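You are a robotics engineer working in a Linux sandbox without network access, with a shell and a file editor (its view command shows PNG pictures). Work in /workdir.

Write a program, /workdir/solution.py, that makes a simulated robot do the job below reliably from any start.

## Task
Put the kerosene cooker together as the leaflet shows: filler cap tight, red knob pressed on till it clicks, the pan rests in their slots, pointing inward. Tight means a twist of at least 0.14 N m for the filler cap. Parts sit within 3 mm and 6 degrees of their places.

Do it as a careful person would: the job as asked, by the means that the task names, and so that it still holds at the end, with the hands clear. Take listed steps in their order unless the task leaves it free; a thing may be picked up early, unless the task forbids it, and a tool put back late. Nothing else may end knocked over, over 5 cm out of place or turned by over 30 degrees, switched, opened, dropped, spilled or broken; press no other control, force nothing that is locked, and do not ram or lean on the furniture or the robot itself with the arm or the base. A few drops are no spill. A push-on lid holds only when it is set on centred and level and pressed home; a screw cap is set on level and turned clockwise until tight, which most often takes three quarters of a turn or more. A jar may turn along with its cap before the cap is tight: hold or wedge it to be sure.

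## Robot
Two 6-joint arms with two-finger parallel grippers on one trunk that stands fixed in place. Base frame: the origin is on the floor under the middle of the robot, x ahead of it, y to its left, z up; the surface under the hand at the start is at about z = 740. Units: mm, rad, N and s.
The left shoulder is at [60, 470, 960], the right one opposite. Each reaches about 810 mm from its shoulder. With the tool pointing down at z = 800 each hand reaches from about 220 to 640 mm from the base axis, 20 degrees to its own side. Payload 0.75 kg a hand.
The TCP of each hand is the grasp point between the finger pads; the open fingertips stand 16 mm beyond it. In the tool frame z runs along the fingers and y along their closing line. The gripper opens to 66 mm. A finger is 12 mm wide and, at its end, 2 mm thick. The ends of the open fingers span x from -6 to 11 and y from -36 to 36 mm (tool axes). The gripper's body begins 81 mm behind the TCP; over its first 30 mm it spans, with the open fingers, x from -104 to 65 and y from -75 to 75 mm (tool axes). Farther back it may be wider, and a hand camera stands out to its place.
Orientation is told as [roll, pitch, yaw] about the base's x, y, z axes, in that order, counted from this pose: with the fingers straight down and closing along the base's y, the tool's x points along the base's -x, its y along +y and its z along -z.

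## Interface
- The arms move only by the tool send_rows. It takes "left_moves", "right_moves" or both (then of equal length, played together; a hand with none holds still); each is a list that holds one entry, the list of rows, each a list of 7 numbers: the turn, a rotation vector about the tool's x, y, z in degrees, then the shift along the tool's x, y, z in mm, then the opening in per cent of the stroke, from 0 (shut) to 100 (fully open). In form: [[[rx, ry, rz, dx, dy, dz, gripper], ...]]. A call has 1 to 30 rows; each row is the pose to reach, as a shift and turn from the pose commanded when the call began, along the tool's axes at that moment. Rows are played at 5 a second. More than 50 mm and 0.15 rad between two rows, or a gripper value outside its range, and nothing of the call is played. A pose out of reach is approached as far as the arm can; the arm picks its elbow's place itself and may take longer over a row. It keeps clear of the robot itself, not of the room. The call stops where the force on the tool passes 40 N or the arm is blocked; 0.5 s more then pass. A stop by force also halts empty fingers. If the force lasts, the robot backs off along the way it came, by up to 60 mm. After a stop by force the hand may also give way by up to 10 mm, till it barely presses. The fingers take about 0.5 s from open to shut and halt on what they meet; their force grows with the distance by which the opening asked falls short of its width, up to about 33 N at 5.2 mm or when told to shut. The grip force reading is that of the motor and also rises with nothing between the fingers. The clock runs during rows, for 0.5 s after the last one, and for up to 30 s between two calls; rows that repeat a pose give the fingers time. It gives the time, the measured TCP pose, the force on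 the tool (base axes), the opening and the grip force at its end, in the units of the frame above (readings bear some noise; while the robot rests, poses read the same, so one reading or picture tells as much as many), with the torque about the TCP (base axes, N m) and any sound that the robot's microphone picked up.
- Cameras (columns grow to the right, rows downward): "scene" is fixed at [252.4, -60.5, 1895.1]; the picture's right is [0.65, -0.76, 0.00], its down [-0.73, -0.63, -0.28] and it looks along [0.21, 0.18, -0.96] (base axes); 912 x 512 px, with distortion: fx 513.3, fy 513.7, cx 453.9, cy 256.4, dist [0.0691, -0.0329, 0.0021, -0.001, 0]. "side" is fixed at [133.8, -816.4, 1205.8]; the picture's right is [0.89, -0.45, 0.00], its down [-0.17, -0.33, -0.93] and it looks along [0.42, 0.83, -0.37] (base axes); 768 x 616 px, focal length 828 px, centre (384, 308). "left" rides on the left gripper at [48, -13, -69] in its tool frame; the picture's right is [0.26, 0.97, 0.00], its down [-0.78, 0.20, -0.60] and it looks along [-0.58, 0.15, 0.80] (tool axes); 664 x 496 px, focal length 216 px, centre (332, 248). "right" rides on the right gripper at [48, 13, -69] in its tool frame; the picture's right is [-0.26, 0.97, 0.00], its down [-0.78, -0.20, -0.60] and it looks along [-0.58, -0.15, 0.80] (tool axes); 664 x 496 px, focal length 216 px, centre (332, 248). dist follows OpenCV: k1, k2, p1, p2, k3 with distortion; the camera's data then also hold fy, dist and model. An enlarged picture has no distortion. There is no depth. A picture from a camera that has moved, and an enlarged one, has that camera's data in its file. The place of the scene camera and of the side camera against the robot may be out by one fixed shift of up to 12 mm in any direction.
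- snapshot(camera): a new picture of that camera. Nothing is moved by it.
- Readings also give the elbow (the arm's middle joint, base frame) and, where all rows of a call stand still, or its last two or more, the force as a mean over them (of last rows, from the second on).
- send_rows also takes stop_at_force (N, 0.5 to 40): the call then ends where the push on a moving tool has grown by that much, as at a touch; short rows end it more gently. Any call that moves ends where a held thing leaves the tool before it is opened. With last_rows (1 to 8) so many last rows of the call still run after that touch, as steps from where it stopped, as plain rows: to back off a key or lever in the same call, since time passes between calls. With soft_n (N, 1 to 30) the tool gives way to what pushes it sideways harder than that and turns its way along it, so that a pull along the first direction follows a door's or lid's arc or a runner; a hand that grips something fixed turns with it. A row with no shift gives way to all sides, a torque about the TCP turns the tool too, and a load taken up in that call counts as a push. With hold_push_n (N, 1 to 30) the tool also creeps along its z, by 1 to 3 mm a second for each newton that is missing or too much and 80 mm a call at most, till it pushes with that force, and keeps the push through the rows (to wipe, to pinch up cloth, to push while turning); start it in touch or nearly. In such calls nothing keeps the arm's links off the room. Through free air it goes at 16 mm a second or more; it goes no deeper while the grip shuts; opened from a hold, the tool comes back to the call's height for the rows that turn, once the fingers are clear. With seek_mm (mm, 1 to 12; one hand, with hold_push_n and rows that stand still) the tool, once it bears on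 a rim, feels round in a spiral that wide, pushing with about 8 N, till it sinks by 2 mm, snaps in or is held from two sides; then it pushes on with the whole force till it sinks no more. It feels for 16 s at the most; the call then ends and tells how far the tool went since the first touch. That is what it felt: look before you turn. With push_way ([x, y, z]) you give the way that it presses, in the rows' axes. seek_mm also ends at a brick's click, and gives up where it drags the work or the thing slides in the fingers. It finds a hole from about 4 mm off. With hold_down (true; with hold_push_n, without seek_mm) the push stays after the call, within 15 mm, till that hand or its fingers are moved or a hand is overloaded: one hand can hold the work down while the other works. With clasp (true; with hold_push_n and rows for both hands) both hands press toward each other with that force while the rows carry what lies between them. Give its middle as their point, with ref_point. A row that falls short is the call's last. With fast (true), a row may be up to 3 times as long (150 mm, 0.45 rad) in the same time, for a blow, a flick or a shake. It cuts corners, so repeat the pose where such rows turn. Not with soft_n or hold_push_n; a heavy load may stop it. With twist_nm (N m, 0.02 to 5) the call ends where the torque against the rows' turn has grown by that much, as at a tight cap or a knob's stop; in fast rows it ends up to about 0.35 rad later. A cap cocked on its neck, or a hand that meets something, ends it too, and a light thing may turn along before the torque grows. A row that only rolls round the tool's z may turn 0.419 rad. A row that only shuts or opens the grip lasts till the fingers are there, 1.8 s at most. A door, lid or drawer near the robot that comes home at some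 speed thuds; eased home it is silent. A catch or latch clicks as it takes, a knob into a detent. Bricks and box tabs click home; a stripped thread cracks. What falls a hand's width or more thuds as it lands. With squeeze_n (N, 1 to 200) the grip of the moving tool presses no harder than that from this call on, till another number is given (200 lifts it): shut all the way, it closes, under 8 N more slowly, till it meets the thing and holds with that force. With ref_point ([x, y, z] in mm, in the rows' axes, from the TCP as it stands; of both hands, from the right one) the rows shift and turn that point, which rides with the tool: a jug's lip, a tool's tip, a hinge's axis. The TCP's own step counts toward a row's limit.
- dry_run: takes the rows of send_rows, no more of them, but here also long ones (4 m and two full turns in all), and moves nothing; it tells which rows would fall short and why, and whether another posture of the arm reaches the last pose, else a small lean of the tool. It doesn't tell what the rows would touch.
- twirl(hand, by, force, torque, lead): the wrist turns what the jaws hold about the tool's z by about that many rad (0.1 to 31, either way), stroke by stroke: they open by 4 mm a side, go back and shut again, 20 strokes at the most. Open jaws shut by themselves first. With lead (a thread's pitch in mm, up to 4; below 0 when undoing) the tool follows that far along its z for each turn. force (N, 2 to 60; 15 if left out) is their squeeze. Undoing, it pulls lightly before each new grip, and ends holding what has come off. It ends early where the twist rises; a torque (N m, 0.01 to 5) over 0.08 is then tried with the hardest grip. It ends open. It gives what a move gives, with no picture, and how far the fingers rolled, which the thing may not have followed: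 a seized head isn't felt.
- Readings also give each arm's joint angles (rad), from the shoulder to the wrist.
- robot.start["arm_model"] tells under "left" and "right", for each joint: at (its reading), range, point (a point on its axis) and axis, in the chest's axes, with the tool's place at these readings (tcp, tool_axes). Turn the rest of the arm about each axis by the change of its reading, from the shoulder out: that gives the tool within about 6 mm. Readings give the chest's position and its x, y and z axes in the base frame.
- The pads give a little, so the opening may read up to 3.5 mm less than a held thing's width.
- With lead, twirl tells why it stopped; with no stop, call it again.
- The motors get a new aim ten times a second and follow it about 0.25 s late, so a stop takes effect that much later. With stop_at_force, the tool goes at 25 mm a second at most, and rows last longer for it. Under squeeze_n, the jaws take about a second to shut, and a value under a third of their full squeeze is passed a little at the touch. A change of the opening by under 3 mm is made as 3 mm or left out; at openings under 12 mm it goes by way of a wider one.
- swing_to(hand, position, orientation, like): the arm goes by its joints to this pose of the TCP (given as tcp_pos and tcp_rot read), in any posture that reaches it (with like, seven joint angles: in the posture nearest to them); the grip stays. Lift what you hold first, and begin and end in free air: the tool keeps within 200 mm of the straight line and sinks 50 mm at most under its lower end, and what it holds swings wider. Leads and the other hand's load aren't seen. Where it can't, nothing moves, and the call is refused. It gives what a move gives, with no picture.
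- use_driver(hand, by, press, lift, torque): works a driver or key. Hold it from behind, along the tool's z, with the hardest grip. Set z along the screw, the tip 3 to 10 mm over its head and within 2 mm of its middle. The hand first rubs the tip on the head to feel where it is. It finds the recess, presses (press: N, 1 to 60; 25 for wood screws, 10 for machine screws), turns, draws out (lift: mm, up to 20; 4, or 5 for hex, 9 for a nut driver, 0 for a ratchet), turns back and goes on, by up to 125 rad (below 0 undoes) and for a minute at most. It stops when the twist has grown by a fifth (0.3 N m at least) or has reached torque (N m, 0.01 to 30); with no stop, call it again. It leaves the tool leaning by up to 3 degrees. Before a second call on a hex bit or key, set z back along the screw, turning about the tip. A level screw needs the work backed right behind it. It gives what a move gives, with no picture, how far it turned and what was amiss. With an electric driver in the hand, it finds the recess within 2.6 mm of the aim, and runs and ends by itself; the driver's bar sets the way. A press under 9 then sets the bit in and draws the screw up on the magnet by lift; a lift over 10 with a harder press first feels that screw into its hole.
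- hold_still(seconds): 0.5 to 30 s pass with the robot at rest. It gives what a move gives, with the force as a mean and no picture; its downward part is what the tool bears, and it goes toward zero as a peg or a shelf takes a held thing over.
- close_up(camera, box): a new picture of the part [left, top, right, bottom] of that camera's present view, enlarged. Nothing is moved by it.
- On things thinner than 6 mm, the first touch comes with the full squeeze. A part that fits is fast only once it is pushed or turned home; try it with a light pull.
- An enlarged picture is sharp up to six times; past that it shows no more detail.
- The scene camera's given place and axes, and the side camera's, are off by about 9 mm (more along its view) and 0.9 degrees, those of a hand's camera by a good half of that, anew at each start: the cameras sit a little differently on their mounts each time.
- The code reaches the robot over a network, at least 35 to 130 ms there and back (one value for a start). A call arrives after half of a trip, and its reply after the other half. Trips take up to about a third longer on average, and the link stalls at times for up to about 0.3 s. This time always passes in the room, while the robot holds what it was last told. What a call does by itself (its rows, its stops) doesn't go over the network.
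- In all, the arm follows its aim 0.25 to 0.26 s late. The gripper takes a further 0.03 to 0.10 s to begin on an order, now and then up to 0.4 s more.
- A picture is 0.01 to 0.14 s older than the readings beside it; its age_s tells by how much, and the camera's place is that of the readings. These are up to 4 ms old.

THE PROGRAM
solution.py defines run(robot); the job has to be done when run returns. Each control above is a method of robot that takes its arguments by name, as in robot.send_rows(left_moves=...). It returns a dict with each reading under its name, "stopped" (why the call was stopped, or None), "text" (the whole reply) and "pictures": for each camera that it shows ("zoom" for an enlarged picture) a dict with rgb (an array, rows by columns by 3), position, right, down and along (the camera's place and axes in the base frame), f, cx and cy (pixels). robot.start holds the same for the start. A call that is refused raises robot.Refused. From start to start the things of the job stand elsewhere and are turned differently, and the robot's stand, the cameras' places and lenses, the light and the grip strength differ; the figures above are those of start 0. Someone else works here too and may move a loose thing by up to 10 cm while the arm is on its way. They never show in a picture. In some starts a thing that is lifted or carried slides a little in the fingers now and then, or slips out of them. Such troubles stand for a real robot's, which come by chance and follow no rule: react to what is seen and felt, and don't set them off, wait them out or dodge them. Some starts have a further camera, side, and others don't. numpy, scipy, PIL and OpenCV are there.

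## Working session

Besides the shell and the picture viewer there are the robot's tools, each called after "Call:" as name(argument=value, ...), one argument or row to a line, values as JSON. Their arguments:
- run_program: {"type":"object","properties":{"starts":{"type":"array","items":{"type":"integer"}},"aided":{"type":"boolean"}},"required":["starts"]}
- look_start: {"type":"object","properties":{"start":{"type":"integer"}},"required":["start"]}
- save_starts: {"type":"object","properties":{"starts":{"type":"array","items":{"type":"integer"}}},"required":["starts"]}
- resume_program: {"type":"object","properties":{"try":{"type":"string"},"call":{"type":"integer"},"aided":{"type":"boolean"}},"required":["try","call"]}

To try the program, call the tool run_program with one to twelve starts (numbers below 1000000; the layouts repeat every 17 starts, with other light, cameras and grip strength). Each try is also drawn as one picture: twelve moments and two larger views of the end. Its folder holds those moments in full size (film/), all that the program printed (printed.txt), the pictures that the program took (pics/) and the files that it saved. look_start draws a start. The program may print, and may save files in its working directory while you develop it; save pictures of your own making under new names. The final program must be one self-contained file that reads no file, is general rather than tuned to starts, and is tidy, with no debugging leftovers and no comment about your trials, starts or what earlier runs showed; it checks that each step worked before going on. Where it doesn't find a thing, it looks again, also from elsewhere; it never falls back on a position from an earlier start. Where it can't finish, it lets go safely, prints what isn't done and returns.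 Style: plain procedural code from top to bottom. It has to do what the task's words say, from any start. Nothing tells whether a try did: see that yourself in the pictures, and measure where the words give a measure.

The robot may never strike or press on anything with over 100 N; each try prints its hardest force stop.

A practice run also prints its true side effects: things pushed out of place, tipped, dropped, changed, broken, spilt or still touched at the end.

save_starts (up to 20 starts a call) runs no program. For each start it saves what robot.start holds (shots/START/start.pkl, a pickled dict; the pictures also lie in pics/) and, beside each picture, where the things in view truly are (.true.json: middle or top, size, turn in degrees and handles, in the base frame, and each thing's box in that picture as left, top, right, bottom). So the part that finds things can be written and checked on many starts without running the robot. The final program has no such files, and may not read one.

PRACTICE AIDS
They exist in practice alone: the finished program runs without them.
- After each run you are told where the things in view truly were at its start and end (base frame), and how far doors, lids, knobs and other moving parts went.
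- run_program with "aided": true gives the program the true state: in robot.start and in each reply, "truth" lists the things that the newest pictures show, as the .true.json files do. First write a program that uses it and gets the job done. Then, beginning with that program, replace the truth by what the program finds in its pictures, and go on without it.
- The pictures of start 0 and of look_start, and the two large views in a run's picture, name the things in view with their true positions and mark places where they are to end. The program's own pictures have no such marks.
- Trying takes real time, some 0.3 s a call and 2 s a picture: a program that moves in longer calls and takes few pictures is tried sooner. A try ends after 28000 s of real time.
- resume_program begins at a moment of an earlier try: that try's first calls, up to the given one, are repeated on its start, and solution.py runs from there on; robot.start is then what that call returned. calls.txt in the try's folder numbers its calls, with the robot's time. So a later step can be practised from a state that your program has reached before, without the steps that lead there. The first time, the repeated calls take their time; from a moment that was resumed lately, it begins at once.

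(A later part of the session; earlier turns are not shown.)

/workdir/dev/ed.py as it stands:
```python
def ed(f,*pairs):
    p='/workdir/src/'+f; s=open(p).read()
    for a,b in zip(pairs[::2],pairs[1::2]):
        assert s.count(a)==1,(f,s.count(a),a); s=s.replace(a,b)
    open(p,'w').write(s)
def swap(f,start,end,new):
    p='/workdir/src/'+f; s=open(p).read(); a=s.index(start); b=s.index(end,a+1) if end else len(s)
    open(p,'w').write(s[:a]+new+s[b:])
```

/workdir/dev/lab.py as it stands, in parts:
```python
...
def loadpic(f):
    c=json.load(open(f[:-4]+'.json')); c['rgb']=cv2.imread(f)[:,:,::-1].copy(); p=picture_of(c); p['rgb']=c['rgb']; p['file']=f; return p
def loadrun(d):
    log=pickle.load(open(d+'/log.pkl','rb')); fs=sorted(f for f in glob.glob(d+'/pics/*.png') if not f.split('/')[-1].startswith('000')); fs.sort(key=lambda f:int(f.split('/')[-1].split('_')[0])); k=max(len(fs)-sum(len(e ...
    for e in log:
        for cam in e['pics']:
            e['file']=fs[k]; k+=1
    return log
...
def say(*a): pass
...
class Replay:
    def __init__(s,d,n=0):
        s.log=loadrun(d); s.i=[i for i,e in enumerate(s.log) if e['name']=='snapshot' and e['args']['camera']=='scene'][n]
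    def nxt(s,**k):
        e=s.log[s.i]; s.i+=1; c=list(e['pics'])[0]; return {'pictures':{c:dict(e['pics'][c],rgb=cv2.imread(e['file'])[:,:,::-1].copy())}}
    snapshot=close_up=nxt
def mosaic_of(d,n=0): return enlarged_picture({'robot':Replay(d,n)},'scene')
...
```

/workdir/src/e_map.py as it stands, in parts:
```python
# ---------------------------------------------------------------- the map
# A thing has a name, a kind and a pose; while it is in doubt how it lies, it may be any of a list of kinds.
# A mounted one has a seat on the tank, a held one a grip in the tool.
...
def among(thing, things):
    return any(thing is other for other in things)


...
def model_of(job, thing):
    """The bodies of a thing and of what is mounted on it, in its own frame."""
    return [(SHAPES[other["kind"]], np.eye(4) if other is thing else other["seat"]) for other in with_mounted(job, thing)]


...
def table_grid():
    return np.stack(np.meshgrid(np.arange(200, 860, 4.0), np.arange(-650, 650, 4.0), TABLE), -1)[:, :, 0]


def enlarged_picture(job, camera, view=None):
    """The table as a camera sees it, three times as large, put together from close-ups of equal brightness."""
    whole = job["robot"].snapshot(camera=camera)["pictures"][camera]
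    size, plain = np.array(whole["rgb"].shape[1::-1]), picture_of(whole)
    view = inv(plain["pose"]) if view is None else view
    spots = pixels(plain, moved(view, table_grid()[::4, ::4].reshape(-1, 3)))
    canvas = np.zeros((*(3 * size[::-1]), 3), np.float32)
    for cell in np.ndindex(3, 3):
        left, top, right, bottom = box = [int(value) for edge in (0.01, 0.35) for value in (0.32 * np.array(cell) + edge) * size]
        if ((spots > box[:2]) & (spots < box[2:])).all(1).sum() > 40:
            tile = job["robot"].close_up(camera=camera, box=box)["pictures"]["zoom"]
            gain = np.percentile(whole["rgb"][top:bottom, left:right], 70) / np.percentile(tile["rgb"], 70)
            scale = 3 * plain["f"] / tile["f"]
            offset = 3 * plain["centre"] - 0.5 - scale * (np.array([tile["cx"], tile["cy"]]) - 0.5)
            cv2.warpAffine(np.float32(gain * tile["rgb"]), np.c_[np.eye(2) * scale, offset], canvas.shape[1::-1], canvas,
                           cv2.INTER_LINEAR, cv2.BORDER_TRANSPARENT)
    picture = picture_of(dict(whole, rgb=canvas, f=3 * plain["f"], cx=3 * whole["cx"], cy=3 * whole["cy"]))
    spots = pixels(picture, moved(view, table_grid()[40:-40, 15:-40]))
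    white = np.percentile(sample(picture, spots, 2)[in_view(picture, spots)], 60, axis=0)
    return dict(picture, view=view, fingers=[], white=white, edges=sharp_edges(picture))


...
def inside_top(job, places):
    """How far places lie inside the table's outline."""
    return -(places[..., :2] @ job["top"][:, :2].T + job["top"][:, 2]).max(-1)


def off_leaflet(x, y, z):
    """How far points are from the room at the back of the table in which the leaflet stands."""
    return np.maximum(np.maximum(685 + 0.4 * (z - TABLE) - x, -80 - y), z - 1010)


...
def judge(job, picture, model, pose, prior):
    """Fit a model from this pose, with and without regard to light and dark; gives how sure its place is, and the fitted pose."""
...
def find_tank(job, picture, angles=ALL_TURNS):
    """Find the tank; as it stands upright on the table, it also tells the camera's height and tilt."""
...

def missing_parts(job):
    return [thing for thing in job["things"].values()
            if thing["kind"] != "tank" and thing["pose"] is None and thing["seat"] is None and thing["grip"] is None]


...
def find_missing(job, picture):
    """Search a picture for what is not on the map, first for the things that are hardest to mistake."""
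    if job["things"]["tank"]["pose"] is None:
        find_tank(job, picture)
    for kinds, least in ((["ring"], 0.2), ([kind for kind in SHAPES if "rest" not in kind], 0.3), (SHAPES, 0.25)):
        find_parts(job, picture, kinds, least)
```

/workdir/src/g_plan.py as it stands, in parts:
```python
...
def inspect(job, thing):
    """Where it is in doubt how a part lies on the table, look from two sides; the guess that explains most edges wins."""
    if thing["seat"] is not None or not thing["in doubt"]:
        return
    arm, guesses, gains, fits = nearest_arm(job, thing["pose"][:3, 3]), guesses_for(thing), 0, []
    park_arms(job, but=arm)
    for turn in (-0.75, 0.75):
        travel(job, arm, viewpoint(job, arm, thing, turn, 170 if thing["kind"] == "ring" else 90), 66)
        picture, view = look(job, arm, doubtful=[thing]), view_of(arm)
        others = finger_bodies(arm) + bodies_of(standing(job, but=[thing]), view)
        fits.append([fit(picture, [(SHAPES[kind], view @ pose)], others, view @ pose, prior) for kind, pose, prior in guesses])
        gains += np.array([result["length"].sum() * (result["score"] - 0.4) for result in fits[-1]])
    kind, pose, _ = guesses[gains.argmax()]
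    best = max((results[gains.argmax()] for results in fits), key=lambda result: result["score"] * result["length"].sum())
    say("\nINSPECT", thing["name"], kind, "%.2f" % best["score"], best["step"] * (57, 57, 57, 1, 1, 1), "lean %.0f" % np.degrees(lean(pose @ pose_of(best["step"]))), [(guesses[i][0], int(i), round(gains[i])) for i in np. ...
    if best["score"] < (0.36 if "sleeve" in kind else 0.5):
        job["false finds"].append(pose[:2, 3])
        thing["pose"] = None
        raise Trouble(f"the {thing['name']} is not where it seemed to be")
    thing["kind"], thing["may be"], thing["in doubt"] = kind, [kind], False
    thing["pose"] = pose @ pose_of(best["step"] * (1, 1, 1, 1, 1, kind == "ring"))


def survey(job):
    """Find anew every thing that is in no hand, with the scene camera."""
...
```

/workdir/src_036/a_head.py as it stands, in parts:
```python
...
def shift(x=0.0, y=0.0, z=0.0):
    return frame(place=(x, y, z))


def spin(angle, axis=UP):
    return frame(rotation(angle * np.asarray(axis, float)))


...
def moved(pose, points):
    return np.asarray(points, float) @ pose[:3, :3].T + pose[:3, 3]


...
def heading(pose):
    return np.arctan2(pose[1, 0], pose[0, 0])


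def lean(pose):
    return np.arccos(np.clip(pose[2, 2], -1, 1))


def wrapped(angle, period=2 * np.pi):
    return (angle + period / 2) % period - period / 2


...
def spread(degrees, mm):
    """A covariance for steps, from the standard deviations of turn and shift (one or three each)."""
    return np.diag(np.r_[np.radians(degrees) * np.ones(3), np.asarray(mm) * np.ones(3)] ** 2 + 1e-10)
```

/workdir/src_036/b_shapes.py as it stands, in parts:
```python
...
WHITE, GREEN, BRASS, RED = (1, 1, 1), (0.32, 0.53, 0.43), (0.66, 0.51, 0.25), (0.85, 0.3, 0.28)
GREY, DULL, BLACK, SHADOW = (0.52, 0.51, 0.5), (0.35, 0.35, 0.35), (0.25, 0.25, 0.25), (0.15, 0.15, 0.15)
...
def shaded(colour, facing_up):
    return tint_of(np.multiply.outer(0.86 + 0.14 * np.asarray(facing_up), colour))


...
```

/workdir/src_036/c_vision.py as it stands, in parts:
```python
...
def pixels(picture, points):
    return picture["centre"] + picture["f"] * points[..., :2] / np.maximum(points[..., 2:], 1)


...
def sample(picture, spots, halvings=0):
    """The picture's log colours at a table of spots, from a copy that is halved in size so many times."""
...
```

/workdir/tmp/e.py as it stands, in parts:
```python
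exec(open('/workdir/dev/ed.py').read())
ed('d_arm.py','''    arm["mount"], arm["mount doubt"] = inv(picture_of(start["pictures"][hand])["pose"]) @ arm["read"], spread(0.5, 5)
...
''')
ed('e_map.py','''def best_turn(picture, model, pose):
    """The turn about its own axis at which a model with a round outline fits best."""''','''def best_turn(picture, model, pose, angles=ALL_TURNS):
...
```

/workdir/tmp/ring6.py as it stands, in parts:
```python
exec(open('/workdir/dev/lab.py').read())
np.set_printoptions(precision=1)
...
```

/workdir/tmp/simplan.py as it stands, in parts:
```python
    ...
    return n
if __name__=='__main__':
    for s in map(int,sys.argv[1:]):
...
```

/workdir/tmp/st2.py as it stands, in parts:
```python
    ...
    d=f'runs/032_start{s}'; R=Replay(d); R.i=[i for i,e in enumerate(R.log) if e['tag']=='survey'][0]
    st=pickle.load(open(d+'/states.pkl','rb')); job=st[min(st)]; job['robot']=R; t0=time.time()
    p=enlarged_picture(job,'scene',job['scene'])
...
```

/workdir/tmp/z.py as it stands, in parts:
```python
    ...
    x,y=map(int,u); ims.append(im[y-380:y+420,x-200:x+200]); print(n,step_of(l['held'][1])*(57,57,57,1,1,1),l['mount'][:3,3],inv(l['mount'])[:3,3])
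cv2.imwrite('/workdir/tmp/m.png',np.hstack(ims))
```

```bash
cd /workdir && cat > tmp/scn.py <<'E'
# scn.py RUN start:call ... : crop of the first scene snapshot after that call round the tank
exec(open('/workdir/dev/lab.py').read())
ims=[]
for a in sys.argv[2:]:
    s,n=a.split(':'); d=f'/workdir/runs/{sys.argv[1]}_start{s}'; log=loadrun(d)
    zs=[]
    for e in log[int(n):]:
        if e['name']=='close_up' and e['args']['camera']=='scene': zs.append(e)
        elif zs: break
    tk=[t for t in [t for e in zs for t in e['reply'].get('truth') or []] if 'tank' in t['name']][0]
    can=np.zeros((500,500,3),np.uint8); p0=loadpic(zs[0]['file']); c=moved(inv(p0['pose']),np.array(tk['centre'])+(30,30,0)); c=c[:2]/c[2]; F=1400
    for e in zs:
        p=loadpic(e['file']); k=F/p['f']; off=250-c*F-k*p['centre']
        cv2.warpAffine((255*(p['rgb'][:,:,::-1]/255.)**.65).astype(np.uint8),np.c_[np.eye(2)*k,off],(500,500),can,cv2.INTER_AREA,cv2.BORDER_TRANSPARENT)
    cv2.putText(can,a,(5,20),0,.7,(0,0,255),2); ims.append(can)
c=min(len(ims),4)
while len(ims)%c: ims.append(0*ims[0])
cv2.imwrite('/workdir/tmp/m.png',np.vstack([np.hstack(ims[i:i+c]) for i in range(0,len(ims),c)]))
E
python3 tmp/scn.py 037 56:261 58:207 60:209 61:251 62:120 54:370 66:206 55:277
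```

```text
(no output)
```

View /workdir/tmp/m.png

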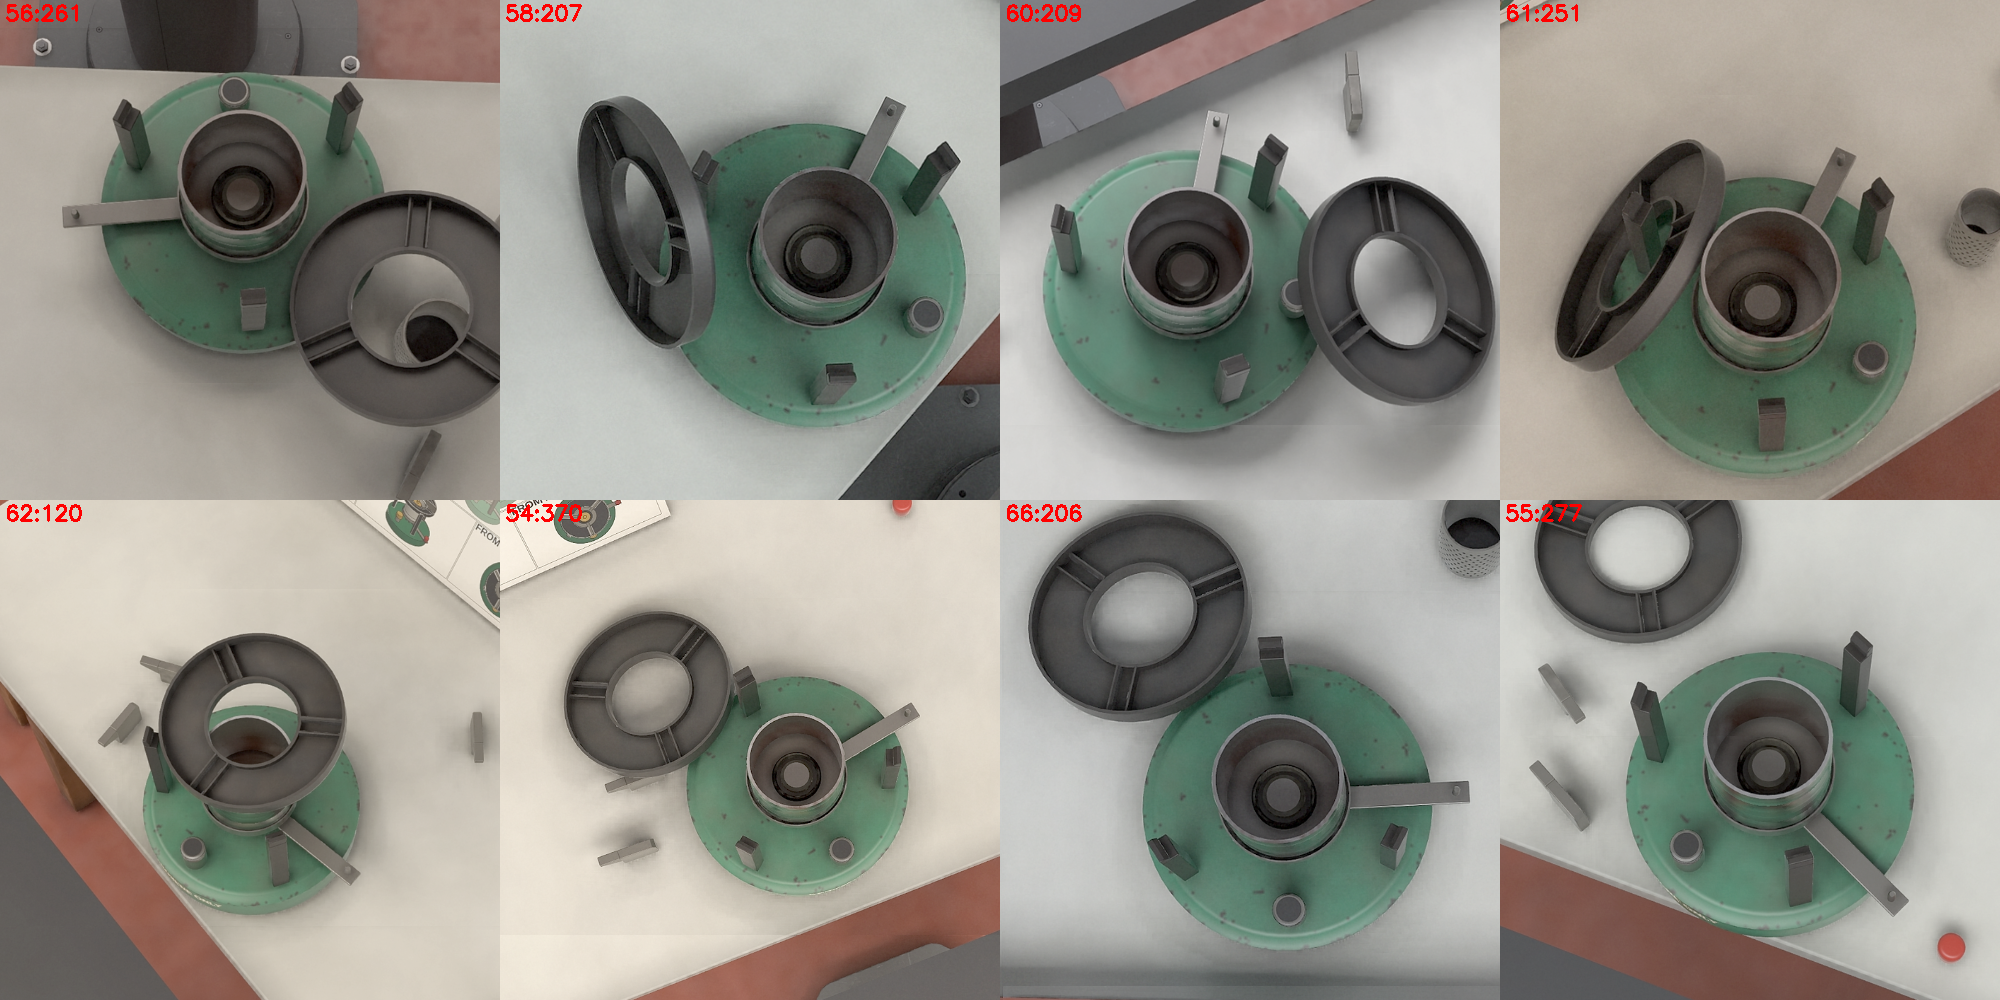

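```bash
cd /workdir && cat tmp/st2.py | head -30; cat > tmp/ring7.py <<'E'
exec(open('/workdir/dev/lab.py').read())
np.set_printoptions(precision=1)
class Replay:
    def __init__(s,log,n): s.log=log; s.n=n
    def nxt(s,name):
        while not(s.log[s.n]['name']==name and s.log[s.n]['args']['camera']=='scene'): s.n+=1
        e=s.log[s.n]; s.n+=1; c=json.load(open(e['file'][:-4]+'.json')); c['rgb']=cv2.imread(e['file'])[:,:,::-1].copy()
        if e['reply'].get('truth') and name=='snapshot': s.truth=e['reply']['truth']
        return {'pictures':{'scene' if name=='snapshot' else 'zoom':c}}
    def snapshot(s,camera): return s.nxt('snapshot')
    def close_up(s,camera,box): return s.nxt('close_up')
def park_arms(job,but=None): pass
def replay(run,n):
    d='/workdir/runs/'+run; job=pickle.load(open(d+'/states.pkl','rb'))[n]; job['robot']=Replay(loadrun(d),n)
    for t in job['things'].values(): t.setdefault('in doubt',False)
    for a in job['arms'].values():
        if a['holds']: t=job['things'][a['holds']['name']]; t['pose']=t['grip']=a['holds']=None
    return job
if __name__=='__main__':
  for a in sys.argv[1:]:
    run,n=a.split(':'); job=replay(run,int(n)); t=time.time(); said=[]; say=lambda *a:said.append(' '.join(map(str,a)).strip())
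    survey(job); tr=job['robot'].truth; tk=[x for x in tr if 'tank' in x['name']][0]; r=[x for x in tr if 'ring' in x['name']][0]
    off=moved(job['things']['tank']['pose'],(14.5,0,89))-tk['centre']; P=job['things']['ring']['pose']
    print(a,'%.0fs'%(time.time()-t),said,'truth tilt',r['tilt'],None if P is None else ('lean %.0f'%np.degrees(lean(P)),moved(P,(0,0,9))-off-r['centre'],'yaw %.0f'%np.degrees(wrapped(heading(P)-np.radians(r['yaw']),2*np.pi/3))),flush=True)
E
python3 - <<'E'
exec(open('/workdir/dev/ed.py').read())
ed('e_map.py','''def missing_parts(job):''','''def find_fallen_ring(job, picture):
    """A ring that has fallen may lie on or lean against other things: try all slants along the ray through the largest dark patch."""
    ring, grid, view = job["things"]["ring"], table_grid(), picture["view"]
    off = sample(picture, pixels(picture, moved(view, grid)), 2) - picture["white"] - shaded(BLACK, 1) + shaded(WHITE, 1)
    dark = (norm(off, axis=2) < 0.7) & (inside_top(job, grid) > 0) & (off_leaflet(*grid.T).T > 0)
    place = grid.reshape(-1, 3)[cv2.blur(np.float32(dark), (40, 40)).argmax()]
    ray = inv(view)[:3, 3] - place
    poses = [shift(*(place + ray * height / ray[2])) @ spin(tilt, (np.cos(way), np.sin(way), 0))
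             for tilt, height in ((0.25, 40), (0.25, 150), (0.7, 70), (1.1, 90)) for way in np.radians(range(0, 360, 45))]
    score, pose = 0, None
    for prior in (spread((12, 12, 35), (18, 18, 25)), spread((4, 4, 12), (5, 5, 12))):
        score, pose = max((judge(job, picture, model_of(job, ring), pose, prior) for pose in poses), key=lambda item: item[0])
        say("fallen ring %.2f" % score, pose[:3, 3].round(), "%.0f" % np.degrees(lean(pose)))  # DEBUG
        poses = [pose @ spin(angle) for angle in np.radians(range(0, 120, 20))]
    if score > 0.15:
        ring["pose"] = pose


def missing_parts(job):''','''        find_tank(job, picture)
    for kinds''','''        find_tank(job, picture)
    if job["things"]["ring"]["in doubt"] and among(job["things"]["ring"], missing_parts(job)):
        find_fallen_ring(job, picture)
    for kinds''')
E
(python3 tmp/ring7.py 037_start56:261 037_start58:207 037_start60:209 037_start61:251 037_start62:120 037_start52:172 > tmp/o1.txt 2>&1 & python3 tmp/ring7.py 037_start54:370 037_start66:206 036_start39:666 037_start53:318 037_start55:217 037_start63:166 > tmp/o2.txt 2>&1; wait); cat tmp/o1.txt tmp/o2.txt | cut -c1-330
```

```text
exec(open('/workdir/dev/lab.py').read())
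for s in map(int,sys.argv[1:]):
    d=f'runs/032_start{s}'; R=Replay(d); R.i=[i for i,e in enumerate(R.log) if e['tag']=='survey'][0]
    st=pickle.load(open(d+'/states.pkl','rb')); job=st[min(st)]; job['robot']=R; t0=time.time()
    p=enlarged_picture(job,'scene',job['scene'])
    tr=[e['reply']['truth'] for e in R.log if e['reply'].get('truth') and e['args'].get('camera')=='scene'][-1]
    for t in job['things'].values():
        t['pose']=None; suspect(t)
    out=[]; say=lambda *a: out.append(a)
    find_missing(job,p); T=[(kind_of(t['name']),t) for t in tr if kind_of(t['name']) and 'leaflet' not in t['name'] and t['centre'][2]>700]
    off=job['things']['tank']['pose'][:2,3]-truthT([t for k,t in T if k=='tank'][0])[:2,3]
    print('==',s,'%.0fs'%(time.time()-t0),[(a[1],a[2]) for a in out if a[0]=='spare'])
    used=[]
    for k,t in T:
        if k=='tank': continue
        c=np.array(t['centre'][:2])+off; near=[a for a in out if len(a)==3 and norm(a[2]-c)<25]; used+=[id(a) for a in near]
        print('   ',k,t['tilt'],t['centre'],'->',[(a[0],a[1],round(norm(a[2]-c))) for a in near])
    print('    GHOSTS',[a for a in out if len(a)==3 and id(a) not in used])
    im=draw(p,bodies_of(standing(job),p['view'])); cv2.imwrite(f'tmp/s{s}.png',im)
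037_start56:261 70s ['tank 0.46', 'fallen ring 0.09 [414. 142. 851.] 73', 'fallen ring 0.12 [412. 144. 850.] 73'] truth tilt 9 None
037_start58:207 35s ['tank 0.46', 'fallen ring 0.08 [439. 101. 841.] 77', 'fallen ring 0.08 [439. 102. 838.] 78'] truth tilt 72 None
037_start60:209 44s ['tank 0.46', 'fallen ring 0.07 [439. 112. 857.] 91', 'fallen ring 0.08 [430. 111. 865.] 94'] truth tilt 29 None
037_start61:251 33s ['tank 0.44', 'fallen ring 0.10 [418.  87. 866.] 69', 'fallen ring 0.11 [419.  87. 868.] 66'] truth tilt 57 None
037_start62:120 41s ['tank 0.22', 'fallen ring 0.61 [405.  80. 906.] 7', 'fallen ring 0.64 [405.  80. 906.] 7'] truth tilt 8 ('lean 7', array([ 0.2,  1.3, -2. ]), 'yaw -0')
037_start52:172 26s ['tank 0.55', 'fallen ring 0.10 [384.  81. 838.] 71', 'fallen ring 0.09 [384.  80. 839.] 71', 'ring 0.58 [521. 193.]'] truth tilt 0 ('lean 0', array([-0.8,  0.6,  0. ]), 'yaw -0')
037_start54:370 33s ['tank 0.56', 'fallen ring 0.12 [391.   1. 814.] 74', 'fallen ring 0.14 [388.  -6. 812.] 76', 'ring 0.26 [546. 144.]'] truth tilt 16 ('lean 0', array([ 11.8,  -2.6, -25. ]), 'yaw -3')
037_start66:206 38s ['tank 0.59', 'fallen ring 0.17 [367.  20. 814.] 75', 'fallen ring 0.17 [364.  17. 810.] 76'] truth tilt 14 ('lean 76', array([-145.9, -165.8,   41.1]), 'yaw 32')
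036_start39:666 51s ['tank 0.52', 'fallen ring 0.56 [513. 187. 764.] 17', 'fallen ring 0.56 [513. 187. 764.] 17', 'rest 0.35 [604. 244.]'] truth tilt 17 ('lean 17', array([ 0.3,  0. , -2.5]), 'yaw -1')
037_start53:318 39s ['tank 0.51', 'fallen ring 0.09 [450. 117. 830.] 87', 'fallen ring 0.11 [450. 116. 830.] 88', 'ring 0.50 [555. 244.]'] truth tilt 0 ('lean 0', array([ 0.5, -2.8, -0. ]), 'yaw -0')
037_start55:217 37s ['tank 0.54', 'fallen ring 0.05 [416.  91. 831.] 82', 'fallen ring 0.07 [418.  98. 844.] 89', 'ring 0.54 [520. 217.]'] truth tilt 0 ('lean 0', array([-2.4,  0.5, -0. ]), 'yaw 0')
037_start63:166 31s ['tank 0.63', 'fallen ring 0.25 [403.  41. 748.] 23', 'fallen ring 0.38 [403.  41. 747.] 24'] truth tilt 0 ('lean 24', array([-137.2, -218.9,    6.6]), 'yaw -10')
```

```bash
cd /workdir; ls; ls src dev; wc -l src/*.py; cat dev/b.sh; cat dev/build.sh
```

```text
__pycache__
dev
pics
runs
shots
solution.py
src
src_031b
src_036
start0
tmp
dev:
b.sh
base0.py
build.sh
bundle.py
ed.py
kin0.py
lab.py
logger.py
s.sh
shapes0.py
show.py
surv.py
t.py
v.sh
vis0.py
x1.py
x2.py
x3.py
x32.py
x33.py
x37.py
x4.py
x5.py
x6.py
x7.py
x8.py

src:
a_head.py
b_shapes.py
c_vision.py
d_arm.py
e_map.py
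f_look.py
g_plan.py
h_work.py
i_mount.py
   89 src/a_head.py
  134 src/b_shapes.py
  261 src/c_vision.py
  197 src/d_arm.py
  240 src/e_map.py
  107 src/f_look.py
  432 src/g_plan.py
  115 src/h_work.py
  237 src/i_mount.py
 1812 total
#!/bin/bash
# b.sh MAXTROUBLES [run call] : debug build of the whole program
cd /workdir; R=None; [ -n "$2" ] && R="('$2',$3)"
(cat src/[a-y]_*.py; echo; cat dev/logger.py; echo "MAXTROUBLES=$1; RESUME=$R") > solution.py; python3 -m py_compile solution.py
#!/bin/bash
# build.sh tail.py : solution.py = src + dev logging + experiment
cd /workdir; cat src/[a-y]_*.py dev/logger.py "$@" > solution.py; python3 -m py_compile solution.py
```

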